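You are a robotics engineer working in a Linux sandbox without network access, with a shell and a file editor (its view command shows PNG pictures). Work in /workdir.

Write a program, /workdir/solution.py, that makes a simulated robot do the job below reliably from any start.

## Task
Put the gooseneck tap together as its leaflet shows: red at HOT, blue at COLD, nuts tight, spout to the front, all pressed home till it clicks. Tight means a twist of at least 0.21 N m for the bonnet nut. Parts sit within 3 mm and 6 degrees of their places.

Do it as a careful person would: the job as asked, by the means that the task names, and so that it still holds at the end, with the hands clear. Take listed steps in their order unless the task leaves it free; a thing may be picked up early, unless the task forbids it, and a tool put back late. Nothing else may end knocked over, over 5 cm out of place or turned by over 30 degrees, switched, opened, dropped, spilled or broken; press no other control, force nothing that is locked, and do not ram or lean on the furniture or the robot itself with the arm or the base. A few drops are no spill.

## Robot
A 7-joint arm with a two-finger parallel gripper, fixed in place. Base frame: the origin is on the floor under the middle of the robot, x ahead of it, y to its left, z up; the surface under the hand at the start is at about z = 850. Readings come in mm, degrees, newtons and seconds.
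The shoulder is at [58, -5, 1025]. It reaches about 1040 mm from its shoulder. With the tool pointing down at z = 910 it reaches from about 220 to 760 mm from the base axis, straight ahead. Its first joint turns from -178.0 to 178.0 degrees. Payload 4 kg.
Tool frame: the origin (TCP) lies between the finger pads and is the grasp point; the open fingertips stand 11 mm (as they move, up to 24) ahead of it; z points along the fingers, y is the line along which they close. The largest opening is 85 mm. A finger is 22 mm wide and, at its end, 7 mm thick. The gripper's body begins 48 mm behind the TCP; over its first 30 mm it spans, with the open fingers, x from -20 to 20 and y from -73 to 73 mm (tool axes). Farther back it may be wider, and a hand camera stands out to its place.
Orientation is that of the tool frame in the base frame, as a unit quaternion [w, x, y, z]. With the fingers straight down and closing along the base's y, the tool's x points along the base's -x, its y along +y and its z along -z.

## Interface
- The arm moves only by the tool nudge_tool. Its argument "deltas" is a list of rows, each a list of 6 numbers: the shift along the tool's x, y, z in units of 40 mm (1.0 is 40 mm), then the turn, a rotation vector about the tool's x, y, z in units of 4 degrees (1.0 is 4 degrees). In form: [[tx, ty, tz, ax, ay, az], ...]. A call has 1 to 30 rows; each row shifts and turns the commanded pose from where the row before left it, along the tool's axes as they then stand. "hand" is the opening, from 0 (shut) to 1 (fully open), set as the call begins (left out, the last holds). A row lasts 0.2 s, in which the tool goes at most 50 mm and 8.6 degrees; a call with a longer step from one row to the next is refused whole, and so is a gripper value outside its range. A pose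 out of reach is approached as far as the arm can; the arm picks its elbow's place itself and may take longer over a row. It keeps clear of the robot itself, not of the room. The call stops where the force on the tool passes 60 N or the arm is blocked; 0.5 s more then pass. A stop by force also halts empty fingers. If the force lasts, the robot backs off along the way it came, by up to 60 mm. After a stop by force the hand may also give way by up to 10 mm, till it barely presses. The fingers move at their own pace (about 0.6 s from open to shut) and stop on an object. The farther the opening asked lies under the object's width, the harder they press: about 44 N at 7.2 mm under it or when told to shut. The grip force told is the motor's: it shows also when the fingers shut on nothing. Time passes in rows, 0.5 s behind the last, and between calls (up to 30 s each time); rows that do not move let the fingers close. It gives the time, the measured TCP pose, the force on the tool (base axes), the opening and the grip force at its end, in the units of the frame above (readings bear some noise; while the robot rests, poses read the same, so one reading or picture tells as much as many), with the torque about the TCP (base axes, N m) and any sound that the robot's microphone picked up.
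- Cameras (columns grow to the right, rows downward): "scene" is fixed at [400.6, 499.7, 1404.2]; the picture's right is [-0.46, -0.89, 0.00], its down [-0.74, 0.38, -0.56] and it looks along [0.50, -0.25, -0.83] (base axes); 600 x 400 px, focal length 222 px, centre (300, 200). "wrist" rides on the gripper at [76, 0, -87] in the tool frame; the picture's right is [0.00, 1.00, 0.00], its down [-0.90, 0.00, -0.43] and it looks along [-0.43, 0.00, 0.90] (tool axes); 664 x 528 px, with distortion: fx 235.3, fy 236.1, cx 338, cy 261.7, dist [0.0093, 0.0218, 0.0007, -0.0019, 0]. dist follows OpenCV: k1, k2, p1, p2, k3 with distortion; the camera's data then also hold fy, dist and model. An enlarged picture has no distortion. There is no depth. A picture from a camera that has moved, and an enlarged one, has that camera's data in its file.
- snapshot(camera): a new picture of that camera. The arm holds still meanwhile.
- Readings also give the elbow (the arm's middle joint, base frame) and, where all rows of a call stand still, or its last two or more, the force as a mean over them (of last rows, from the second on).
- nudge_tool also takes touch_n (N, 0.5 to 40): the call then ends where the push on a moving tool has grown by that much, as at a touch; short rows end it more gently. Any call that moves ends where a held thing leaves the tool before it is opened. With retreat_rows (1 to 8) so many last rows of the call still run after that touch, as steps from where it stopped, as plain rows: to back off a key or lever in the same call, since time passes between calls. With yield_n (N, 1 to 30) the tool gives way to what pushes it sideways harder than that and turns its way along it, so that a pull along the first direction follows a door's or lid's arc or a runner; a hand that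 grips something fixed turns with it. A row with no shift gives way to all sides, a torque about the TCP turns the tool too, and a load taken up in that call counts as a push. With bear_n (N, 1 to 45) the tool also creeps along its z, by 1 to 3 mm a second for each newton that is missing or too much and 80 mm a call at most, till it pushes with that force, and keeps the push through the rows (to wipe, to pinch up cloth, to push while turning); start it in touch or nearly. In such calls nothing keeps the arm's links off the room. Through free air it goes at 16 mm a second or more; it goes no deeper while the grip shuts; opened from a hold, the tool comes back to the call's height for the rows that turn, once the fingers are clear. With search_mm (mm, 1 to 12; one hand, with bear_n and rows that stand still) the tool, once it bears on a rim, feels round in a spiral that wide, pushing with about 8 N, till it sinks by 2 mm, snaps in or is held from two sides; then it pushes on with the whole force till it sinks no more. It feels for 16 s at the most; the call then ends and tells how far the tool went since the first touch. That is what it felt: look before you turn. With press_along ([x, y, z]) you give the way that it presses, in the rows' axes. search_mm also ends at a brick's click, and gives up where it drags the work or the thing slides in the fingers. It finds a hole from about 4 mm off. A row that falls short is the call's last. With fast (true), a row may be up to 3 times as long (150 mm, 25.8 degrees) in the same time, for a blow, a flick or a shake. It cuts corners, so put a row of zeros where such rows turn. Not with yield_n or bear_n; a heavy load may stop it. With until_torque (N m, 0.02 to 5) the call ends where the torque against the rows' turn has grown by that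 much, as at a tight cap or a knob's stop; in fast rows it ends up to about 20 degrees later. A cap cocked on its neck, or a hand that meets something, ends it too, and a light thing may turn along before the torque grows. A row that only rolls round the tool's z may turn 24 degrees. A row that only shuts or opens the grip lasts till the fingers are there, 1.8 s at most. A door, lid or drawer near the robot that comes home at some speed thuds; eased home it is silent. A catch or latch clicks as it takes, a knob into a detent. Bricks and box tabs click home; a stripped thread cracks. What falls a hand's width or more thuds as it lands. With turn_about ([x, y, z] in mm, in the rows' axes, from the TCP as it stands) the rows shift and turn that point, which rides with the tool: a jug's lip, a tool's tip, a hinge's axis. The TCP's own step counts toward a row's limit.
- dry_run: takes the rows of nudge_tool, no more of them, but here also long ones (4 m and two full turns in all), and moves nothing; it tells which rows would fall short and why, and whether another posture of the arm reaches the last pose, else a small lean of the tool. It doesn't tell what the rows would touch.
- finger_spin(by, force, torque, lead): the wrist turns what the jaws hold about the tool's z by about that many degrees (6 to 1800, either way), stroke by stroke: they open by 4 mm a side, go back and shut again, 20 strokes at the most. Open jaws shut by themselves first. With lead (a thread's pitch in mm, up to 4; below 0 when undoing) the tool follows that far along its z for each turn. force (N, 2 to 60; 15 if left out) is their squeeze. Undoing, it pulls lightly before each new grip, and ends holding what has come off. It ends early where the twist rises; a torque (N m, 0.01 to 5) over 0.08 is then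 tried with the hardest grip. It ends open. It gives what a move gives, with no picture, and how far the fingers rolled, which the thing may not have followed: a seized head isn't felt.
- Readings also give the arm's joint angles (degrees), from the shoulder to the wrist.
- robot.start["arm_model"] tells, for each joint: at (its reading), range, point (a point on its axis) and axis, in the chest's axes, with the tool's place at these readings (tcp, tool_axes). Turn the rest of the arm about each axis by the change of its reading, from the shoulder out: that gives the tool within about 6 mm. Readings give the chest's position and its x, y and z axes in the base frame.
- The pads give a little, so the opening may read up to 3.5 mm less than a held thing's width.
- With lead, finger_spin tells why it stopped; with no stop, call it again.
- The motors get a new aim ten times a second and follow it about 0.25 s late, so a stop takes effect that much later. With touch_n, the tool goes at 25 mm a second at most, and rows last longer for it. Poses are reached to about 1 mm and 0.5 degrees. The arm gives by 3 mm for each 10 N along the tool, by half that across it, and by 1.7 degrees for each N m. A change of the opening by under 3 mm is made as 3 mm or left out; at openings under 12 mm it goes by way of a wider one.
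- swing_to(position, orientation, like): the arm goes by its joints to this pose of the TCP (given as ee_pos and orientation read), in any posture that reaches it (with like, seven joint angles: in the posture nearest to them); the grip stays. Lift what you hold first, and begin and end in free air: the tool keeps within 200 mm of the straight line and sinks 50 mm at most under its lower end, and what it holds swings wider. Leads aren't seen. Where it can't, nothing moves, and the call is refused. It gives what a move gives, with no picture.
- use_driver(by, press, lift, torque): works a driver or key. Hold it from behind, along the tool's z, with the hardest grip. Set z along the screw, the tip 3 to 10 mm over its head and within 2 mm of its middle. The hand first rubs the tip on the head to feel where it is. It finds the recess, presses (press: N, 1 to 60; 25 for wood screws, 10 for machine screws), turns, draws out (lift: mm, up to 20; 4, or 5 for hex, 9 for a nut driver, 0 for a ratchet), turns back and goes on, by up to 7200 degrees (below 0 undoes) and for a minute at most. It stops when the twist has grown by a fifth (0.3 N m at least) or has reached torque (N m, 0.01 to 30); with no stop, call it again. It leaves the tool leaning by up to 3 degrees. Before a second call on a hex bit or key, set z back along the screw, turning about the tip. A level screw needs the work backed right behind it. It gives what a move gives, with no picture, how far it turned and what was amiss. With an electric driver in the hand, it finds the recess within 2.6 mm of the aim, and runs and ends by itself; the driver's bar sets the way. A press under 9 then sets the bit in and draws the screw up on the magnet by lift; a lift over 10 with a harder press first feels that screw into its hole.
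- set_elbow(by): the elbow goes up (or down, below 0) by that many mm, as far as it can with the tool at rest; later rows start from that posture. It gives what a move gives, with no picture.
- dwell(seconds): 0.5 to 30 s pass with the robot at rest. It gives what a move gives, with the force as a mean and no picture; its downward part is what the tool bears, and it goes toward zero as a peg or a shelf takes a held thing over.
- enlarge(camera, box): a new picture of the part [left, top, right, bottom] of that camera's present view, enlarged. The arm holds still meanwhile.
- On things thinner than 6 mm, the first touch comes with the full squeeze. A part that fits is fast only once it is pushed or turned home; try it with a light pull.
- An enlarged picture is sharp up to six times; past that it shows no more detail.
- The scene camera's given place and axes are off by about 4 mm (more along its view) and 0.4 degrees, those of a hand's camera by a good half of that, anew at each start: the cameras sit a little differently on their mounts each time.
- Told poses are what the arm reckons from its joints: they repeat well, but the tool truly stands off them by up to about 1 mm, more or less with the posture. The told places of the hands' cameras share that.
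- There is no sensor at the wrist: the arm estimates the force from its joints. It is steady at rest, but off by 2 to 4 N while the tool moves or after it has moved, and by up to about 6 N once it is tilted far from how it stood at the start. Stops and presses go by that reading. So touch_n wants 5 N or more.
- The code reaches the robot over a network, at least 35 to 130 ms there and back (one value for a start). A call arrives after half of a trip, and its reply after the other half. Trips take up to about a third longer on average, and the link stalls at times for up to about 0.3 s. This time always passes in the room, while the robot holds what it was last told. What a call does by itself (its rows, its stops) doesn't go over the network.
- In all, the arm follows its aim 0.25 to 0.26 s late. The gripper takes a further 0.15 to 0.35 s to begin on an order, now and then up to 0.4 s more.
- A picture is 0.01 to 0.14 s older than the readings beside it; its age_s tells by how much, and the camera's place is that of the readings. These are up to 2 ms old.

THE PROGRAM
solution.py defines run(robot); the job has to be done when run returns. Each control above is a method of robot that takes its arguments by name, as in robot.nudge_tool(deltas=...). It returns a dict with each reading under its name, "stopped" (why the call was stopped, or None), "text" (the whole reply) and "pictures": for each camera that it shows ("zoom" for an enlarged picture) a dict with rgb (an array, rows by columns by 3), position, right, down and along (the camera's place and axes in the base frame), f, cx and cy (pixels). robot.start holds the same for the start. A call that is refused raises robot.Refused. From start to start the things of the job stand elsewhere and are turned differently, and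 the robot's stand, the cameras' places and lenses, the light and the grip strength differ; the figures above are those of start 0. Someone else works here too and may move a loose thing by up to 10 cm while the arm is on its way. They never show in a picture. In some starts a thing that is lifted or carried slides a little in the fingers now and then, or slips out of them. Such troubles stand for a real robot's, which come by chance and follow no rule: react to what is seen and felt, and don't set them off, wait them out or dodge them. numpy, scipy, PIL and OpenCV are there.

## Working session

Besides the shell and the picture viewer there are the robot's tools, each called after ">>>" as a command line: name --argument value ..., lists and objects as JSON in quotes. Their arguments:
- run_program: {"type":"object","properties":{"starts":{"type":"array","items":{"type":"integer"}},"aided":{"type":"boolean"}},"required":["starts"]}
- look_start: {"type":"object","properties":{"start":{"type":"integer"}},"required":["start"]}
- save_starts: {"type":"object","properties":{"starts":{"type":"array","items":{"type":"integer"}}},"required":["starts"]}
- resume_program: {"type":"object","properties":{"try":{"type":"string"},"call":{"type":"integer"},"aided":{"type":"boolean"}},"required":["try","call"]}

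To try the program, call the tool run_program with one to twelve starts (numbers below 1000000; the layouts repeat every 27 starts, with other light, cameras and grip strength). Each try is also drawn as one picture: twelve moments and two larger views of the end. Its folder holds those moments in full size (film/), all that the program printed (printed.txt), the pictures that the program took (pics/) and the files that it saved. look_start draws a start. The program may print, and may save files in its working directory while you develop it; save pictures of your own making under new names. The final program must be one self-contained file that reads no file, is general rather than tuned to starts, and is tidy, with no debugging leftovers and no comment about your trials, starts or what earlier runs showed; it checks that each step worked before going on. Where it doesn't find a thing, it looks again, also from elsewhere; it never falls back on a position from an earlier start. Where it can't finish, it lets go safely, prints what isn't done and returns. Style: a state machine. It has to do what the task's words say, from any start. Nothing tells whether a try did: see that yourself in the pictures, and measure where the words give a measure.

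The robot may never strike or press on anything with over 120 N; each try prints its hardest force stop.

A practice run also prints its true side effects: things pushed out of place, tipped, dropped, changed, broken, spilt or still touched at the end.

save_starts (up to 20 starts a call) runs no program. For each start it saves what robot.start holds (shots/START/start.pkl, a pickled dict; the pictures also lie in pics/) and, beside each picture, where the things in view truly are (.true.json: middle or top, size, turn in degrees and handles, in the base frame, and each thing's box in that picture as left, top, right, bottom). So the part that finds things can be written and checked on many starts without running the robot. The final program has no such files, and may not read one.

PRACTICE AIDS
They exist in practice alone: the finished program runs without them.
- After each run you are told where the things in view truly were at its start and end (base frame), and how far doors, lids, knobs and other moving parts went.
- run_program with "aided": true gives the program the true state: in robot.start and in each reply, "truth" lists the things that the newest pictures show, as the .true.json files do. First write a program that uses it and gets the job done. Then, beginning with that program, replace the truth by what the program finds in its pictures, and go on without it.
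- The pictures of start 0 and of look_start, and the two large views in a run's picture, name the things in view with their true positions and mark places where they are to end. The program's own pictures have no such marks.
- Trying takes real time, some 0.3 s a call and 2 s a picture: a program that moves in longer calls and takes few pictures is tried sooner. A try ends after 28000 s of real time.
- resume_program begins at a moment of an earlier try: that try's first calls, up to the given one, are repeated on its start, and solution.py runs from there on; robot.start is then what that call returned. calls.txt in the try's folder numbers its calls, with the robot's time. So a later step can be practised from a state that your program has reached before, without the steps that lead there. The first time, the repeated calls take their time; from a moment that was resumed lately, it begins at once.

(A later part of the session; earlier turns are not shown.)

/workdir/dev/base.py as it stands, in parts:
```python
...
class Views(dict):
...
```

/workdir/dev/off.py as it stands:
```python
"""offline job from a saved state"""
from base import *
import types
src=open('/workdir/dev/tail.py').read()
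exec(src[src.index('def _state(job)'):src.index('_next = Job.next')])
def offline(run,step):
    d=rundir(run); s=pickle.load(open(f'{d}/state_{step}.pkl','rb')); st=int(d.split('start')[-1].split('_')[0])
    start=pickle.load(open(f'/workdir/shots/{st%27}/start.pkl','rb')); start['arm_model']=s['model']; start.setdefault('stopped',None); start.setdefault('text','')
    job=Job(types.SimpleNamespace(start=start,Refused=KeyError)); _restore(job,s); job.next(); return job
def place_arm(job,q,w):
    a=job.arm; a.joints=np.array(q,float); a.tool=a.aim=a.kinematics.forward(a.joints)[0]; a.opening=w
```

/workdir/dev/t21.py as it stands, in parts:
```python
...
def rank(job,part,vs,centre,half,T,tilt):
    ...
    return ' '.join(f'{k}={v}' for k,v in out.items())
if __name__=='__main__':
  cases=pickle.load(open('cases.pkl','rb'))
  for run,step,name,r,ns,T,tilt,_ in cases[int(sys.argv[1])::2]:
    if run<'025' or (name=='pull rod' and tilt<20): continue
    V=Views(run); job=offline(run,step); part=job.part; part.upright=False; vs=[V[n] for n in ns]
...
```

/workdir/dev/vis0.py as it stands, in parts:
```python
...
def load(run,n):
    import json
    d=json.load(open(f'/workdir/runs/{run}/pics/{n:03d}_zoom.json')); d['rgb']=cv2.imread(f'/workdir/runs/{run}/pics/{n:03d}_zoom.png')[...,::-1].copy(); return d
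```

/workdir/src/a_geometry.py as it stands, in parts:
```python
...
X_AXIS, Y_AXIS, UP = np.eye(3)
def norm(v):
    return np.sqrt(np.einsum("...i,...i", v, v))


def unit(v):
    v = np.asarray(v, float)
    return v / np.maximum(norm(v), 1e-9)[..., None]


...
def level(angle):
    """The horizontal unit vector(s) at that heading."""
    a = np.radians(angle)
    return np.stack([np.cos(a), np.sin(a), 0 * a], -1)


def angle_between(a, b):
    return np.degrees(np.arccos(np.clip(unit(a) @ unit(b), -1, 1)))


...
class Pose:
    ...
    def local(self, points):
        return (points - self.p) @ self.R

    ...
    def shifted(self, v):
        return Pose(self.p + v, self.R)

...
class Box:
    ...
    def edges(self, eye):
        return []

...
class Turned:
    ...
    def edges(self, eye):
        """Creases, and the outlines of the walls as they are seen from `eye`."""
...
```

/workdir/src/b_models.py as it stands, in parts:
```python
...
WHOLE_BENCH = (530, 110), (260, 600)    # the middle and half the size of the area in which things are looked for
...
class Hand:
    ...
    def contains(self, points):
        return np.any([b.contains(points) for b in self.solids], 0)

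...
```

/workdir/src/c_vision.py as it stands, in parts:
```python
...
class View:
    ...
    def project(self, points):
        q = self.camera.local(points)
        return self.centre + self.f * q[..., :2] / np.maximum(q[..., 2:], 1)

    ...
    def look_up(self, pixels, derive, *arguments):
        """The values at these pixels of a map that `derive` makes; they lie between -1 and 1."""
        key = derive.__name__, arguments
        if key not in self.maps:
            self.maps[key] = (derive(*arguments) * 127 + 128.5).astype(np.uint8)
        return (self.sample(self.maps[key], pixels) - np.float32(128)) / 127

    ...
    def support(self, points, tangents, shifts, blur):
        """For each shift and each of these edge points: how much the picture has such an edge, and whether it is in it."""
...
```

View /tmp/a.png

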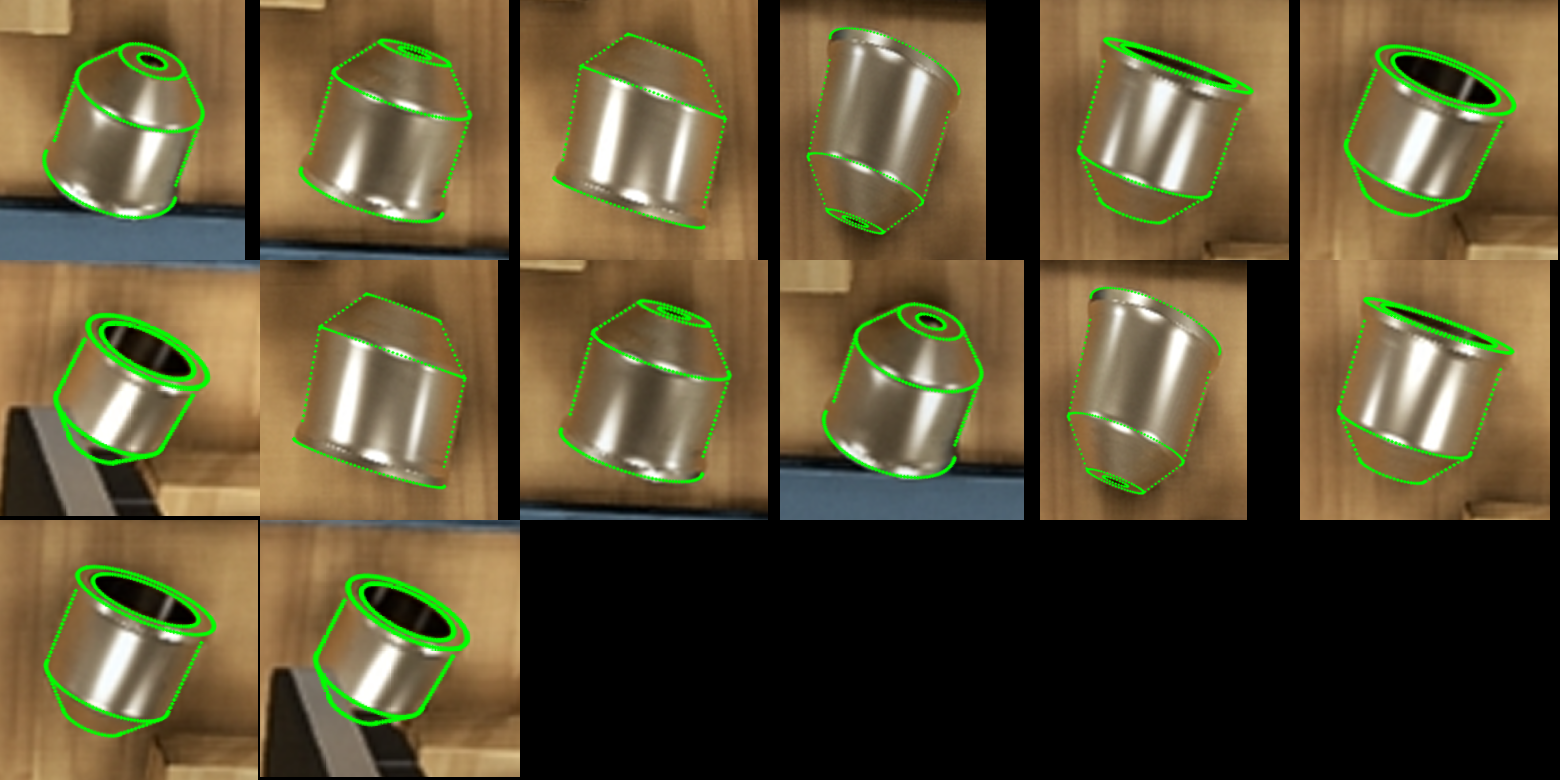

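```bash
cd /workdir/dev; cat > t23.py <<'E'
import t21
from t21 import *
@functools.lru_cache(None)
def outline(shape, toward):
    points, tangents = shape.edges(shape.middle + 350 * unit(toward))
    seen = np.nonzero(~shape.contains(points[:, None] + np.outer(np.arange(0.8, 60, 1.2), unit(toward))).any(1))[0]
    seen = seen[np.linspace(0, len(seen) - 1, min(36 + int(shape.radius / 2), len(seen))).astype(int)]
    return points[seen], tangents[seen]
def dshares(points,tangents,eye):
    seen_as = np.cross(np.cross(tangents, points - eye), UP)
    return (unit(seen_as) @ level(np.arange(0, 180, 30)).T * norm(tangents[:, :2])[:, None]) ** 4
def scans(shape, guesses, views, places, step):
    found, tiles = collections.defaultdict(list), (places[:, :2] // 120) @ (1, 100)
    tiles = [np.nonzero(tiles == tile)[0] for tile in np.unique(tiles)]
    for guess in guesses:
        total, count = np.zeros((2,len(places),6))
        for view in views:
            pixels = view.project(guess @ shape.middle + places)
            inside = view.inside(pixels, 10)
            for chosen in filter(len, (tile[inside[tile]] for tile in tiles)):
                eye=view.camera.p-places[chosen].mean(0)
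                points,tangents=outline(shape,tuple(np.round(5*unit(guess.local(eye)-shape.middle))))
                if not len(points): continue
                points,tangents=guess@points,tangents@guess.R.T
                sh=dshares(points,tangents,eye); sh/=sh.sum()
                count[chosen]+=sh.sum(0)
                if shape.paint in ("red", "blue"):
                    chosen=chosen[view.look_up(pixels[chosen], view.paint_map, shape.paint, view.f / 80) > 0.5]
                if len(chosen): total[chosen] += view.support(points, tangents, places[chosen], 0.5 * step)[0]@sh
        m=total.sum(1)/(count.sum(1)+.4); lo=(total/(count+.4/6)).min(1)
        for name,scores in dict(mean=m,q15=np.minimum(m,.15+lo),q05=np.minimum(m,.05+lo),half=(m+lo)/2,lo=lo).items():
            found[name] += [(scores[i], guess, i) for i in np.argsort(-scores)[:300] if scores[i] > 0.03]
    def gen(found):
        best = []
        for s, guess, i in sorted(found, key=lambda f: -f[0]):
            pose = guess.shifted(places[i])
            if all(norm(pose @ shape.middle - other @ shape.middle) > max(8, shape.radius / 4) or angle_between(pose.axis, other.axis) > 40 for other in best):
                best.append(pose); yield s,pose
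    return {k:gen(v) for k,v in found.items()}
t21.scans=scans
if __name__=='__main__':
  cases=pickle.load(open('cases.pkl','rb'))
  for run,step,name,r,ns,T,tilt,_ in cases[int(sys.argv[1])::2]:
    if run<'021' or (name=='pull rod' and tilt<20): continue
    V=Views(run); job=offline(run,step); part=job.part; part.upright=False; vs=[V[n] for n in ns]
    area=WHOLE_BENCH if r==205 else (vs[0].point[:2],(135,135)); t=time.time()
    print(run,name,r,tilt,rank(job,part,vs,*area,np.array(T),tilt),round(time.time()-t),flush=True)
E
python t23.py 0 > /tmp/o0.txt 2>&1 & python t23.py 1 > /tmp/o1.txt 2>&1; wait; cat /tmp/o0.txt /tmp/o1.txt | sort
```

```text
021_start31 cold button 130 170.0 mean=0(0.64) q15=0(0.64) q05=0(0.64) half=0(0.62) lo=0(0.60) 1
021_start32 bonnet nut 205 180.0 mean=0(0.72) q15=0(0.72) q05=0(0.72) half=0(0.71) lo=0(0.69) 5
021_start32 bonnet nut 205 180.0 mean=0(0.72) q15=0(0.72) q05=0(0.72) half=0(0.71) lo=0(0.69) 5
021_start32 bonnet nut 205 180.0 mean=0(0.73) q15=0(0.73) q05=0(0.73) half=0(0.72) lo=0(0.70) 6
021_start34 cold button 205 180.0 mean=0(0.44) q15=0(0.44) q05=0(0.44) half=0(0.43) lo=0(0.42) 2
021_start34 cold button 205 180.0 mean=0(0.53) q15=0(0.53) q05=0(0.53) half=0(0.52) lo=0(0.50) 2
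021_start34 cold button 205 180.0 mean=0(0.54) q15=0(0.54) q05=0(0.54) half=0(0.52) lo=0(0.50) 2
025_start36 bell cover 130 1.4 mean=0(0.59) q15=0(0.59) q05=0(0.59) half=0(0.58) lo=0(0.58) 2
025_start37 cold cartridge 130 90.0 mean=0(0.43) q15=0(0.33) q05=0(0.27) half=0(0.30) lo=0(0.22) 1
025_start39 cold button 205 0.0 mean=1(0.51) q15=1(0.51) q05=0(0.51) half=0(0.50) lo=0(0.49) 3
025_start42 cross handle 130 180.0 mean=- q15=- q05=- half=- lo=- 4
025_start42 cross handle 205 180.0 mean=0(0.36) q15=0(0.36) q05=0(0.36) half=1(0.36) lo=1(0.35) 17
027_start52 bonnet nut 130 0.0 mean=0(0.65) q15=0(0.65) q05=0(0.65) half=0(0.64) lo=0(0.64) 1
027_start53 bell cover 130 0.1 mean=0(0.57) q15=0(0.57) q05=0(0.57) half=0(0.55) lo=0(0.54) 1
027_start53 cross handle 130 0.0 mean=- q15=- q05=- half=- lo=- 4
027_start53 spout 130 94.1 mean=- q15=- q05=- half=- lo=- 6
027_start53 spout 205 94.1 mean=0(0.40) q15=0(0.36) q05=- half=- lo=- 20
028_start54 hot button 130 163.5 mean=0(0.67) q15=0(0.67) q05=0(0.67) half=0(0.66) lo=0(0.65) 0
028_start55 bell cover 130 0.0 mean=0(0.58) q15=0(0.58) q05=0(0.58) half=0(0.57) lo=0(0.56) 2
028_start59 hot button 130 90.0 mean=0(0.59) q15=0(0.59) q05=0(0.52) half=0(0.53) lo=0(0.48) 0
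028_start60 bell cover 130 93 mean=- q15=- q05=- half=- lo=- 4
028_start60 bell cover 205 93 mean=0(0.41) q15=0(0.41) q05=0(0.34) half=0(0.35) lo=0(0.29) 15
028_start60 bell cover 205 93 mean=0(0.41) q15=0(0.41) q05=0(0.35) half=0(0.36) lo=0(0.30) 15
028_start60 bell cover 205 93 mean=0(0.42) q15=0(0.42) q05=0(0.42) half=0(0.39) lo=0(0.37) 13
028_start60 bell cover 205 93 mean=0(0.43) q15=0(0.43) q05=0(0.42) half=0(0.40) lo=0(0.37) 13
028_start62 cold button 130 90.0 mean=0(0.45) q15=0(0.45) q05=0(0.44) half=0(0.42) lo=0(0.39) 0
028_start64 hot button 130 0.0 mean=- q15=- q05=- half=- lo=- 1
028_start64 hot button 205 0.0 mean=0(0.65) q15=0(0.65) q05=0(0.65) half=0(0.64) lo=0(0.63) 3
028_start64 hot cartridge 130 0.1 mean=- q15=- q05=- half=- lo=- 2
028_start64 hot cartridge 205 0.1 mean=0(0.47) q15=0(0.47) q05=0(0.47) half=0(0.46) lo=0(0.45) 3
```

```bash
cd /workdir; ls; ls src dev; wc -l src/*; cat dev/mk.sh
```

```text
__pycache__
dev
pics
runs
shots
solution.py
src
src_027
start0
dev:
__pycache__
arm0.py
b1.py
base.py
cal1.py
cal2.py
cal3.py
cal4.py
cal5.py
cases.pkl
cases.py
col.py
e1.py
e2.py
e3.py
e4.py
e5.py
e6.py
e7.py
e8.py
ed.py
f1.py
f2.py
f3.py
h1.py
h2.py
h3.py
h4.py
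ih.py
ih2.py
lg.sh
lib.py
m1.png
m2.png
m3.png
m4.png
meas.py
meas2.py
mech1.py
mech2.py
mech3.py
mech4.py
mechlib.py
mem.py
mk.sh
mont.py
mounts.pkl
o1.py
o1.txt
o2.txt
off.py
p1.py
p2.py
p3.py
p4.py
r1.py
show.py
sum.sh
surv1.py
sv.py
sv2.py
t1.py
t10.py
t11.py
t12.py
t13.py
t14.py
t15.py
t2.py
t20.py
t21.py
t22.py
t23.py
t3.py
t4.py
t5.py
t6.py
t7.py
t8.py
t9.py
tail.py
tr1.py
tr2.py
tune.py
tune_bell.png
tune_handle.png
tune_rod.png
tune_spout.png
vis0.py

src:
a_geometry.py
b_models.py
c_vision.py
d_arm.py
e_bench.py
f_eye.py
g_finder.py
h_planner.py
j_job.py
   254 src/a_geometry.py
   216 src/b_models.py
   233 src/c_vision.py
   151 src/d_arm.py
   182 src/e_bench.py
   119 src/f_eye.py
   177 src/g_finder.py
   170 src/h_planner.py
   436 src/j_job.py
  1938 total
#!/bin/bash
# mk.sh [RUN STEP]: development build (resuming at that step of that run); mk.sh final: the plain program
cd /workdir
if [ "$1" = final ]; then cat src/[a-y]_*.py | grep -v '#dev$' > solution.py
else cat src/[a-y]_*.py dev/tail.py > solution.py
  if [ -n "$1" ]; then echo "RESUME='/workdir/runs/$1/state_$2.pkl'" >> solution.py; grep "#### step $2 " runs/$1/log.txt; else echo "RESUME=None" >> solution.py; fi
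fi
python3 -m py_compile solution.py && wc -l solution.py
```

```bash
cd /workdir; cat src/a_geometry.py src/b_models.py src/c_vision.py
```

```text
"""Assembles the gooseneck tap in the order of its leaflet.

Parts are found by fitting their edges in pictures of the hand camera, carried on paths that are
checked against a model of the bench, and pressed or screwed home by feel. The job itself is the
state machine in class Job. Lengths are in mm, angles in degrees and forces in newtons.
"""
import collections
import enum
import functools
import itertools
from dataclasses import dataclass

import cv2
import numpy as np
from scipy.optimize import least_squares
from scipy.spatial import cKDTree
from scipy.spatial.transform import Rotation

# ---------------------------------------------------------------------------------------------
# Geometry
# ---------------------------------------------------------------------------------------------

X_AXIS, Y_AXIS, UP = np.eye(3)


def norm(v):
    return np.sqrt(np.einsum("...i,...i", v, v))


def unit(v):
    v = np.asarray(v, float)
    return v / np.maximum(norm(v), 1e-9)[..., None]


def rot(vector):
    return Rotation.from_rotvec(np.array(vector, float), degrees=True).as_matrix()


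def rotvec(R):
    return Rotation.from_matrix(R).as_rotvec(degrees=True)


def wrap(angle, period=360):
    return (angle + period / 2) % period - period / 2


def heading(v):
    return np.degrees(np.arctan2(v[1], v[0]))


def level(angle):
    """The horizontal unit vector(s) at that heading."""
    a = np.radians(angle)
    return np.stack([np.cos(a), np.sin(a), 0 * a], -1)


def angle_between(a, b):
    return np.degrees(np.arccos(np.clip(unit(a) @ unit(b), -1, 1)))


def rotation_onto(a, b):
    """The least rotation that takes direction a to direction b."""
    axis = np.cross(a, b)
    return rot(unit(axis if norm(axis) > 1e-9 else X_AXIS) * angle_between(a, b))


def pointing_down(yaw, pitch=0):
    """Tool axes with the fingers down, then pitched toward the heading `yaw`."""
    return rot(UP * yaw) @ rot(-Y_AXIS * pitch) @ np.diag([-1., 1., -1.])


def disc(radius, step):
    """A horizontal grid of shifts within a radius."""
    ticks = np.arange(-int(radius / step), int(radius / step) + 1) * step
    grid = np.array([(x, y, 0.) for x in ticks for y in ticks])
    return grid[norm(grid) <= radius + 1e-6]


class Pose:
    def __init__(self, p=(0, 0, 0), R=np.eye(3)):
        self.p, self.R = np.array(p, float), R

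    def __matmul__(self, other):
        if isinstance(other, Pose):
            return Pose(self.p + self.R @ other.p, self.R @ other.R)
        return np.asarray(other) @ self.R.T + self.p

    def local(self, points):
        return (points - self.p) @ self.R

    def inverse(self):
        return Pose(-self.p @ self.R, self.R.T)

    def shifted(self, v):
        return Pose(self.p + v, self.R)

    def turned(self, R, about=None):
        about = self.p if about is None else about
        return Pose(about + R @ (self.p - about), R @ self.R)

    @property
    def axis(self):
        return self.R[:, 2]

    @property
    def yaw(self):
        return heading(self.R[:, 1]) - 90

    @property
    def tilt(self):
        return angle_between(self.axis, UP)


def spun(angle, p=(0, 0, 0)):
    return Pose(p, rot(UP * angle))


def polyline(corners, spacing=1.5):
    """Points along straight edges, with their tangents."""
    points, tangents = [], []
    for a, b in zip(np.array(corners[:-1], float), np.array(corners[1:], float)):
        n = max(1, int(norm(b - a) / spacing))
        points.append(a + (b - a) * ((np.arange(n) + .5) / n)[:, None])
        tangents.append(np.tile(unit(b - a), (n, 1)))
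    return np.vstack(points), np.vstack(tangents)


def joined(curves):
    curves = list(curves) + [(np.zeros((0, 3)), np.zeros((0, 3)))]
    return np.vstack([c[0] for c in curves]), np.vstack([c[1] for c in curves])


class Box:
    """A box that hides and obstructs, but has no edges to be matched."""

    def __init__(self, xs, ys, zs, frame=Pose()):
        spans = np.sort(np.array([xs, ys, zs], float))
        self.half = (spans[:, 1] - spans[:, 0]) / 2
        self.frame = frame @ Pose(spans.mean(1))
        self.corners = self.frame @ (np.array(list(itertools.product((-1, 1), repeat=3))) * self.half)
        self.paint = None

    def contains(self, points):
        return (np.abs(self.frame.local(points)) < self.half).all(-1)

    def edges(self, eye):
        return []

    def surface(self, spacing):
        ticks = [np.linspace(-h, h, int(2 * h / spacing / 1.5) + 2) for h in self.half]
        grid = np.stack(np.meshgrid(*ticks), -1).reshape(-1, 3)
        return self.frame @ grid[(np.abs(grid) > self.half - 1e-6).any(1)]


class Turned:
    """A solid of revolution, or a prism of `sides` flats, given by its (radius, height) profile.

    The profile runs up the outside and on into the bore. `rims` are the indices of its corners
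    that show as edges."""
    CELL = 0.1

    def __init__(self, profile, rims=(), at=(0, 0, 0), axis=UP, sides=0, paint=None):
        self.profile = np.array(profile, float)
        self.frame = Pose(at, rotation_onto(UP, unit(axis)))
        self.sides, self.paint = sides, paint
        self.foot = self.profile[:, 1].min() - 1
        outline = [(-1, profile[0][1])] + list(profile) + [(-1, profile[-1][1])]
        outline = np.round((np.array(outline) - (0, self.foot)) / self.CELL).astype(np.int32)
        section = cv2.fillPoly(np.zeros(outline.max(0)[::-1] + 10, np.uint8), [outline], 1)
        self.section = cv2.erode(section, np.ones((5, 5), np.uint8)) > 0
        self.creases = [self.ring(*profile[i]) for i in rims]
        if sides:
            (r, low), (_, high) = profile[0], profile[1]
            self.creases += [polyline([c + UP * low, c + UP * high]) for c in self.polygon(r)[1:]]

    def polygon(self, r):
        return level((np.arange(self.sides + 1) + .5) * 360 / self.sides) * r / np.cos(np.pi / self.sides)

    def ring(self, r, h, spacing=1.2):
        if self.sides:
            return polyline(self.polygon(r) + UP * h, spacing)
        angles = np.linspace(0, 360, max(8, int(2 * np.pi * r / spacing)), endpoint=False)
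        return level(angles) * r + UP * h, level(angles + 90)

    def contains(self, points):
        q = self.frame.local(points)
        if self.sides:
            r = (q @ level(np.arange(self.sides) * 360 / self.sides).T).max(-1)
        else:
            r = np.hypot(q[..., 0], q[..., 1])
        rows, columns = self.section.shape
        return self.section[np.clip((q[..., 2] - self.foot) / self.CELL, 0, rows - 1).astype(int),
                            np.minimum(r / self.CELL, columns - 1).astype(int)]

    def edges(self, eye):
        """Creases, and the outlines of the walls as they are seen from `eye`."""
        curves, eye = list(self.creases), self.frame.local(eye)
        for (r0, h0), (r1, h1) in zip(self.profile[:-1], self.profile[1:]):
            if h1 - h0 < 3 or self.sides:
                continue
            cosine = (r0 + (r1 - r0) / (h1 - h0) * (eye[2] - h0)) / max(norm(eye[:2]), 1e-6)
            if abs(cosine) < 0.97:
                for side in (-1, 1):
                    out = level(heading(eye) + side * np.degrees(np.arccos(cosine)))
                    curves.append(polyline([out * r0 + UP * h0, out * r1 + UP * h1]))
        return [(self.frame @ p, t @ self.frame.R.T) for p, t in curves]

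    def surface(self, spacing):
        rings = [self.ring(r, h, spacing)[0] for r, h in self.profile]
        for a, b in zip(self.profile[:-1], self.profile[1:]):
            steps = np.linspace(a, b, int(norm(b - a) / spacing) + 2)[1:-1]
            rings += [self.ring(r, h, spacing)[0] for r, h in steps]
        return self.frame @ np.vstack(rings)


class Shape:
    """A rigid thing made of solids, with further edges given as lines."""

    def __init__(self, solids, lines=(), spacing=4):
        self.solids, self.lines = solids, list(lines)
        self.paint = next((s.paint for s in solids if s.paint), None)
        self.surface = np.vstack([s.surface(spacing) for s in solids])
        self.middle = (self.surface.min(0) + self.surface.max(0)) / 2
        self.radius = norm(self.surface - self.middle).max()

    def contains(self, points):
        return np.any([s.contains(points) for s in self.solids], 0)

    def resting(self, R):
        """Its pose when it is turned so, with its middle over the origin and its lowest point at zero."""
        return Pose(-np.r_[(R @ self.middle)[:2], (self.surface @ R[2]).min()], R)

    def edges(self, eye):
        return joined(self.lines + [c for s in self.solids for c in s.edges(eye)])


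class Placed:
    """A shape at a pose, to serve as one solid of a larger shape."""

    def __init__(self, shape, frame):
        self.shape, self.frame, self.paint = shape, frame, None

    def contains(self, points):
        points = self.frame.local(points)
        inside = norm(points - self.shape.middle) < self.shape.radius + 1
        inside[inside] = self.shape.contains(points[inside])
        return inside

    def edges(self, eye):
        points, tangents = self.shape.edges(self.frame.local(eye))
        return [(self.frame @ points, tangents @ self.frame.R.T)]

    def surface(self, spacing):
        return self.frame @ self.shape.surface


# ---------------------------------------------------------------------------------------------
# The parts of the tap, and the hand. A part's z axis points up when it is assembled. The tap
# body's x runs from HOT to COLD, and its front is toward -y.
# ---------------------------------------------------------------------------------------------

SEAT_SPACING = 51
GUIDE_OFFSET = 20.5
TABLE_HEIGHT = 850
WHOLE_BENCH = (530, 110), (260, 600)    # the middle and half the size of the area in which things are looked for
TRAY_FLOOR, TRAY_RIM = 5, 8


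def body_shape():
    seat = [(15, 40), (15, 58), (12.4, 58), (12.4, 70), (9.7, 70), (9.7, 42)]
    solids = [Turned(seat, (3, 4), at=(side * SEAT_SPACING, 0, 0)) for side in (-1, 1)]
    solids += [Turned([(14, 40), (14, 64), (9.4, 64), (8.4, 63), (8.4, 42)], (1, 3)),
               Turned([(5.9, 40), (5.9, 66), (3.9, 66), (2.7, 65), (2.7, 42)], (1, 3), at=(0, GUIDE_OFFSET, 0)),
               Box((-95, 95), (-45, 45), (0, 27.5)), Box((-70, 60), (-25, 25), (27.5, 39))]
    plate = [polyline([(-64, y, 40), (50, y, 40)], 3) for y in (-26, 26)] + [polyline([(-78, -12, 40), (-78, 12, 40)], 3)]
    block = polyline([(-95, -45, 28), (95, -45, 28), (95, 45, 28), (-95, 45, 28), (-95, -45, 28)], 6)
    return Shape(solids, plate + [block])


def cartridge_shape(colour):
    lugs = [Turned([(1.7, 8.7), (1.7, 12.1)], (1,), at=(0, 0, 27.2), axis=side * Y_AXIS, sides=4, paint=colour)
            for side in (-1, 1)]
    return Shape([Turned([(8, 0), (9, 1), (9, 7.8), (9, 18.8), (9, 30.8)], (1, 2, 3, 4), paint=colour),
                  Turned([(4, 30.8), (4, 60.9), (2.9, 62)], (1, 2))] + lugs)


def handle_shape():
    arm = [(3.8, 9), (3.4, 18.3), (4.5, 21), (4.5, 24.7), (3.3, 27.6)]
    hub = Turned([(4.2, 13), (4.2, 0), (9.5, 0), (9.5, 24), (6.5, 24), (5.4, 23), (5.4, 18)], (1, 2, 3, 4, 5), paint="metal")
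    return Shape([hub] + [Turned(arm, (2,), (0, 0, 12.7), level(a), paint="metal") for a in (0., 90., 180., 270.)])


def spout_shape():
    bend = [np.array([0, 34.2 * (np.cos(a) - 1), 97 + 34.2 * np.sin(a)]) for a in np.linspace(0, np.pi, 10)]
    solids = [Turned([(8, 0), (8, 22), (13, 22), (13, 27), (10.6, 30), (7.4, 30), (7.4, 97)], (3, 4)),
              Turned([(9.4, 78.6), (9.4, 90.6), (7.4, 90.6), (7.4, 97)], (0, 1), at=(0, -68.4, 0))]
    return Shape(solids + [Turned([(7.4, 0), (7.4, norm(b - a))], at=a, axis=b - a, paint="metal")
                           for a, b in zip(bend[:-1], bend[1:])])


def button_shape(colour):
    return Shape([Turned([(4.1, 0), (4.9, 1), (4.9, 6), (9, 6), (9, 13.5), (7.5, 15)], (0, 3, 4, 5), paint=colour)])


def rim_shape():
    walls = [Box((s * 127.5, s * 130), (-125, 125), (0, TRAY_RIM)) for s in (-1, 1)]
    walls += [Box((-130, 130), (s * 122.5, s * 125), (0, TRAY_RIM)) for s in (-1, 1)]
    around = np.array([(-1, -1, 1), (1, -1, 1), (1, 1, 1), (-1, 1, 1), (-1, -1, 1)])
    return Shape(walls, [polyline(around * (130, 125, TRAY_RIM), 3)], spacing=2)


def leaflet_shape():
    """A board on a stand. It faces -x, and its origin is the middle of its foot."""
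    board = Pose((0, 0, 0), rot(Y_AXIS * 30))
    outline = [board @ corner for corner in ((0, -210, 0), (0, -210, 305), (0, 210, 305), (0, 210, 0), (0, -210, 0))]
    return Shape([Box((0.5, 8), (-210, 210), (0, 305), board)], [polyline(outline, 10)], spacing=10)


BODY = body_shape()
NUT = Shape([Turned([(15, 0), (15, 10.7)], (0, 1), sides=6),
             Turned([(14.8, 10.7), (14.8, 14.3), (5, 14.3), (5, 10.8)], (1, 2), paint="metal")],
            [Turned([(12.5, 0), (12.5, 1)]).ring(12.5, 0)])
BELL = Shape([Turned([(4.8, 42), (9, 42), (18, 31), (18, 0), (23.2, 0), (23.2, 2.9), (21.7, 5), (21.7, 32.4), (10.9, 45),
                      (4.8, 45), (4.8, 42)], (3, 4, 7, 8, 9), paint="metal")])
ROD = Shape([Turned([(2.1, 0), (2.1, 59.6), (5, 59.7), (7, 61.6), (7, 75.7), (5, 77.8)], (0, 3, 4, 5), paint="metal")])
HANDLE, SPOUT = handle_shape(), spout_shape()
LEAFLET, RIM = leaflet_shape(), rim_shape()


ALL_ROUND = tuple(range(0, 360, 18))


@dataclass(eq=False)
class Hold:
    """A way for the fingers to close on a part."""
    width: float                 # between the fingers
    span: tuple                  # the heights between which they may touch it
    sides: tuple = ALL_ROUND     # the headings of the hand, in the part's frame
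    cost: float = 0              # how much less sure it is than the part's best hold
    give: float = 5              # how much farther than to its width the fingers may close on it

    @property
    def centre(self):
        return UP * np.mean(self.span)


@dataclass(eq=False)
class Kind:
    """What is known of a kind of part. Heights are along its own axis."""
    name: str
    shape: Shape
    period: int                  # the least turn about its axis that leaves its outline the same; 0 if it is round
    sketch: Shape = None         # a simpler shape to look for at first
    likenesses: tuple = (0,)     # the turns at which it looks much the same
    tumbles: tuple = ()          # the tilts and rolls at which it can come to rest, other than upright
    releases: tuple = ()         # the tilts at which it may be let go, to settle into one of its rests
    holds: tuple = ()            # none if it is not to be moved
    seat: float = 0              # the height of its origin in the assembled tap
    entry: float = 0             # how far over that it first reaches its seat
    engaged: float = 0           # and how far over it, it is surely past all rims
    seatings: tuple = ALL_ROUND  # the turns at which it goes in
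    press: float = 0             # the force that brings it home
    clicks: bool = False
    play: float = 0              # how far its top may lean off the axis of its seat
< truncated lines 365-440 >
...58, -30), (-17, 17), (-135, -98)), Box((-47, 47), (-47, 47), (-355, -136)),
                       Box((-22, 22), (-22, 22), (-25, 1), MOUNT),
                       Box((30, 85), (-12, 12), (-135, -98)), Box((40, 100), (-47, 47), (-185, -140))]
        for s in (-1, 1):
            self.solids += [Box((-11, 11), (s * w, s * (w + 7.5)), (tip - 38, tip)),
                            Box((-8, 8), (s * w, s * (w + 16)), (tip - 38, tip - 7)),
                            Box((-14, 14), (s * w, s * (w + 24)), (tip - 55, tip - 32)),
                            Box((-20, 20), (s * w, s * min(w + 34, 73)), (-80, tip - 44)),
                            Box((-14, 14), (s * 30, s * 70), (-92, tip - 64))]
        self.corners = np.vstack([b.corners for b in self.solids])
        self.axes = np.hstack([b.frame.R for b in self.solids])
        self.centres = np.hstack([b.frame.p @ b.frame.R for b in self.solids])
        self.halves = np.hstack([b.half for b in self.solids])
        self.middle, self.radius = np.zeros(3), 120

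    def contains(self, points):
        return np.any([b.contains(points) for b in self.solids], 0)

    def distance(self, points):
        """The least distance of these points from the hand; below zero inside of it."""
        if not len(points):
            return np.inf
        beyond = (np.abs(points @ self.axes - self.centres) - self.halves).reshape(-1, 3)
        worst = np.maximum(np.maximum(beyond[:, 0], beyond[:, 1]), beyond[:, 2])
        least = worst.min()
        return least if least <= 0 else norm(np.maximum(beyond[worst <= least * 1.74], 0)).min()


@functools.lru_cache(None)
def hand_at(opening):
    return Hand(opening)


# ---------------------------------------------------------------------------------------------
# Vision: edges of a shape are matched with edges in pictures
# ---------------------------------------------------------------------------------------------

def told_pose(picture):
    axes = np.array([picture["right"], picture["down"], picture["along"]]).T
    return Pose(picture["position"], Rotation.from_matrix(axes).as_matrix())


class View:
    """An undistorted picture with the pose of its camera. `screens` are the hand and its load, as (shape, pose)."""

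    def __init__(self, picture, camera, screens=()):
        self.rgb, self.f = picture["rgb"], picture["f"]
        self.centre = np.array([picture["cx"], picture["cy"]])
        self.size = np.array(self.rgb.shape[1::-1])
        self.camera, self.screens = camera, list(screens)
        self.smooth = self.blurred(1.0)
        self.maps = {}    # what has been derived from the picture, packed into bytes

    def blurred(self, blur):
        """The picture with its dark parts brightened, and blurred."""
        return cv2.GaussianBlur(np.sqrt(self.rgb.astype(np.float32) * 255), (0, 0), blur)

    def project(self, points):
        q = self.camera.local(points)
        return self.centre + self.f * q[..., :2] / np.maximum(q[..., 2:], 1)

    def inside(self, pixels, margin=4):
        u, v = pixels[..., 0], pixels[..., 1]
        return (u > margin) & (v > margin) & (u < self.size[0] - 1 - margin) & (v < self.size[1] - 1 - margin)

    def pixels_per_mm(self, point):
        return self.f / max(self.camera.local(point)[2], 1)

    @staticmethod
    def sample(image, pixels):
        flat = pixels.reshape(-1, 2).astype(np.float32)
        padded = np.pad(flat, ((0, 1024 - len(flat) % 1024), (0, 0))).reshape(-1, 1024, 2)
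        values = cv2.remap(image, padded, None, cv2.INTER_LINEAR, borderMode=cv2.BORDER_REPLICATE)
        return values.reshape(padded.size // 2, -1)[:len(flat)].reshape(pixels.shape[:-1] + image.shape[2:])

    def look_up(self, pixels, derive, *arguments):
        """The values at these pixels of a map that `derive` makes; they lie between -1 and 1."""
        key = derive.__name__, arguments
        if key not in self.maps:
            self.maps[key] = (derive(*arguments) * 127 + 128.5).astype(np.uint8)
        return (self.sample(self.maps[key], pixels) - np.float32(128)) / 127

    def edge_map(self, blur):
        """The doubled direction of the edges at each pixel, near unit length on a clear edge."""
        image = self.blurred(blur)
        gx, gy = (cv2.Sobel(image, cv2.CV_32F, *d, scale=(blur + 0.7) / 8) for d in ((1, 0), (0, 1)))
        xx, yy, xy = (np.einsum("...i,...i", a, b) for a, b in ((gx, gx), (gy, gy), (gx, gy)))
        return np.dstack([xx - yy, 2 * xy]) / (xx + yy + 60)[..., None]

    def paint_map(self, paint, reach=0):
        """How much each pixel, or the likest within that reach, looks like the paint, from 0 to 1."""
        r, g, b = np.log(cv2.GaussianBlur(self.rgb.astype(np.float32), (0, 0), 1.0) + 8).transpose(2, 0, 1)
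        likeness = {"red": (r - g - 0.65 - np.maximum(g - b - 0.3, 0)) / 0.3,
                    "blue": (b - g - 0.22) / 0.12,
                    "metal": (r - b + 0.1) / 0.15}[paint]
        return cv2.dilate(np.clip(likeness, 0, 1), np.ones((int(2 * reach) + 1,) * 2, np.uint8))

    def directions(self, points, tangents):
        pixels = self.project(points)
        return pixels, unit(self.project(points + 0.1 * tangents) - pixels)

    def shows(self, points, things):
        """Which points lie in the picture, hidden neither by the hand nor by `things`; they are on the first of these."""
        seen = self.inside(self.project(points))
        rays = unit(self.camera.p - points)
        steps = np.r_[np.arange(0.8, 12, 1.2), np.arange(12, 50, 2.5), np.arange(50, 150, 5)]
        ahead = steps < norm(self.camera.p - points)[:, None] - 30
        for shape, pose in things + [s for s in self.screens if s[0] is not things[0][0]]:
            offsets = pose @ shape.middle - points
            nearest = np.einsum("ij,ij->i", offsets, rays)    # how far along each ray the thing's middle is
            chords = (shape.radius + 1) ** 2 - norm(offsets) ** 2 + nearest ** 2
            ray, step = np.nonzero(seen[:, None] & ahead & ((steps - nearest[:, None]) ** 2 < chords[:, None]))
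            if len(ray):
                seen[ray[shape.contains(pose.local(points[ray] + rays[ray] * steps[step, None]))]] = False
        return seen

    def visible_edges(self, shape, pose, others=()):
        """Points and tangents, in the shape's own frame, of the edges that this view shows."""
        points, tangents = shape.edges(pose.local(self.camera.p))
        seen = self.shows(pose @ points, [(shape, pose), *others])
        return points[seen], tangents[seen]

    def support(self, points, tangents, shifts, blur):
        """For each shift and each of these edge points: how much the picture has such an edge, and whether it is in it."""
        u, v = self.directions(points + shifts.mean(0), tangents)[1].astype(np.float32).T
        x, y, z = (np.add.outer(a, b, dtype=np.float32)
                   for a, b in zip((shifts @ self.camera.R).T, self.camera.local(points).T))
        z = self.f / np.maximum(z, 1)
        pixels = np.dstack([x * z + float(self.centre[0]), y * z + float(self.centre[1])])
        blur = max(blur * self.pixels_per_mm(points.mean(0) + shifts.mean(0)), 0.7)
        found = self.look_up(pixels, self.edge_map, 2 ** (round(2 * np.log2(blur)) / 2))
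        support = found[..., 0] * (v * v - u * u) - found[..., 1] * (2 * u * v)
        inside = self.inside(pixels)
        return support * inside, inside

    def nearest_edges(self, points, tangents, reach):
        """Searches across each edge; gives the pixels found, the normals and the edges' weights."""
        pixels, along = self.directions(points, tangents)
        normals = np.c_[-along[:, 1], along[:, 0]]
        steps = np.arange(-reach - 1.5, reach + 1.6, 0.5)
        across = pixels[:, None] + steps[:, None] * normals[:, None]
        profile = sum(self.sample(self.smooth, across + d * along[:, None]) for d in (-1.5, 0, 1.5)) / 3
        slope, steps = norm(profile[:, 2:] - profile[:, :-2]), steps[2:-2]
        before, here, after = slope[:, :-2], slope[:, 1:-1], slope[:, 2:]
        merit = np.where((here >= before) & (here > after), np.sqrt(here) / (1 + (steps / reach) ** 2), 0)
        best = np.arange(len(points)), merit.argmax(1)
        bend = np.minimum(before[best] - 2 * here[best] + after[best], -1e-6)
        offset = steps[best[1]] + np.clip(0.25 * (before[best] - after[best]) / bend, -0.5, 0.5)
        weight = np.clip((here[best] - 2) / 6, 0, 1) * (merit[best] > 0) * self.inside(pixels)
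        return pixels + offset[:, None] * normals, normals, weight


def match(shape, pose, views, shifts, blur, others=(), limit=None):
    """How well the shape fits the views at each shift: about 0 by chance, toward 1 where it is."""
    total, count = np.zeros(len(shifts)), np.zeros(len(shifts))
    for view in views:
        points, tangents = view.visible_edges(shape, pose, others)
        stride = len(points) // limit + 1 if limit else 1
        if len(points):
            support, inside = view.support(pose @ points[::stride], tangents[::stride] @ pose.R.T, shifts, blur)
            total, count = total + support.sum(1), count + inside.sum(1)
    return total / np.maximum(count, max(0.6 * count.max(), 15))


def quality(shape, pose, views, others=()):
    """How well the shape fits the views just there. Its edges have to fit in all directions, which
    keeps a mere straight line from passing for a long part."""
    total, count = np.zeros(6), np.zeros(6)
    for view in views:
        points, tangents = view.visible_edges(shape, pose, others)
        if len(points):
            points, tangents = pose @ points, tangents @ pose.R.T
            seen_as = np.cross(np.cross(tangents, points - view.camera.p), UP)
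            shares = (unit(seen_as) @ level(np.arange(0, 180, 30)).T * norm(tangents[:, :2])[:, None]) ** 4
            total += view.support(points, tangents, np.zeros((1, 3)), 0.2)[0][0] @ shares
            count += shares.sum(0)
    return min(total.sum() / max(count.sum(), 30), 0.15 + (total / np.maximum(count, 2)).min())


def paint_share(shape, pose, views, others=()):
    """How much of the shape's painted faces has the expected colour in the views; 1 is as much as can be asked."""
    if not shape.paint:
        return 1.
    values, surface = [], pose @ np.vstack([s.surface(3) for s in shape.solids if s.paint == shape.paint])
    for view in views:
        points = surface[view.shows(surface, [(shape, pose), *others])]
        values += list(view.look_up(view.project(points), view.paint_map, shape.paint))
    # Glossy faces mirror what is around them, so that only some of them show their own colour.
    return np.mean(values or [0]) / {"red": 0.5, "blue": 0.3, "metal": 0.2}[shape.paint]


def refine(shape, pose, views, spread, others=(), reaches=(1.5, 1, 0.6, 0.4), expected=None, axes=np.eye(3)):
    """Fits the pose to the edges near it. `spread` tells how far it may be from the `expected`
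    pose: three lengths along and three angles about the `axes`."""
    expected = expected or pose
    prior = np.kron(np.eye(2), axes.T) / np.array(spread, float)[:, None]
    for reach in reaches:
        rows, errors = [], []
        for view in views:
            points, tangents = view.visible_edges(shape, pose, others)
            if len(points) < 5:
                continue
            points, scale = pose @ points, view.pixels_per_mm(pose @ shape.middle)
            found, normals, weight = view.nearest_edges(points, tangents @ pose.R.T, max(reach * scale, 1.5))
            pixels = view.project(points)
            slopes = np.stack([((view.project(points + 0.01 * e) - pixels) * normals).sum(1) for e in np.eye(3)], 1)
            slopes *= 100 / scale
            weight = np.sqrt(weight * min(1, 40 / len(points))) / np.hypot(0.1, 0.5 / scale)
            rows.append(np.c_[slopes, np.radians(np.cross(points - pose.p, slopes)), weight])
            errors.append(((found - pixels) * normals).sum(1) / scale)
        if not rows:
            break
        rows, errors, step = np.vstack(rows), np.concatenate(errors), np.zeros(6)
        away = prior @ np.r_[expected.p - pose.p, rotvec(expected.R @ pose.R.T)]
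        for width in (0.7 * reach, 0.4 * reach, 0.3 * reach, 0.3 * reach):
            weight = rows[:, 6] / np.hypot(1, (errors - rows[:, :6] @ step) / width)
            step = np.linalg.lstsq(np.vstack([rows[:, :6] * weight[:, None], prior]),
                                   np.r_[errors * weight, away], rcond=None)[0]
        pose = pose.turned(rot(step[3:])).shifted(step[:3])
    return pose


def search(shape, guesses, views, radius, step, others=(), keep=1):
    """The best horizontal shifts of the guessed poses within a radius, as (score, pose)."""
    shifts, found = disc(radius, step), []
    for guess in guesses:
        scores = match(shape, guess, views, shifts, 0.45 * step, others, limit=150)
        found.append((scores.max(), guess.shifted(shifts[scores.argmax()])))
    return sorted(found, key=lambda f: -f[0])[:keep]


def outline_from_above(shape, pose, limit):
    """Some of the edges that show from straight above, as points and tangents."""
    points, tangents = shape.edges(pose.local(pose @ shape.middle + 350 * UP))
    above = points[:, None] + np.arange(0.8, 60, 1.2)[:, None] * pose.R[2]
    seen = np.nonzero(~shape.contains(above).any(1))[0]
    seen = seen[np.linspace(0, len(seen) - 1, min(limit, len(seen))).astype(int)]
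    return pose @ points[seen], tangents[seen] @ pose.R.T


def scan(shape, guesses, views, places, step):
    """Yields the guessed poses when moved to any of the places, the likeliest first and well apart from each other."""
    found, tiles = [], (places[:, :2] // 120) @ (1, 100)
    tiles = [np.nonzero(tiles == tile)[0] for tile in np.unique(tiles)]
    for guess in guesses:
        points, tangents = outline_from_above(shape, guess, 36 + int(shape.radius / 2))
        total, seen = np.zeros(len(places)), np.zeros(len(places))
        for view in views if len(points) else ():
            pixels = view.project(guess @ shape.middle + places)
            inside = view.inside(pixels, 10)
            seen += inside
            if shape.paint in ("red", "blue"):
                inside[inside] = view.look_up(pixels[inside], view.paint_map, shape.paint, view.f / 80) > 0.5
            for chosen in filter(len, (tile[inside[tile]] for tile in tiles)):
                total[chosen] += view.support(points, tangents, places[chosen], 0.5 * step)[0].mean(1)
        scores = total / (seen + 0.4)
        found += [(scores[i], guess, i) for i in np.argsort(-scores)[:560] if scores[i] > 0.1]
    best = []
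    for _, guess, i in sorted(found, key=lambda f: -f[0]):
        pose = guess.shifted(places[i])
        if all(norm(pose @ shape.middle - other @ shape.middle) > max(8, shape.radius / 4)
               or angle_between(pose.axis, other.axis) > 40 for other in best):
            best.append(pose)
            yield pose
```

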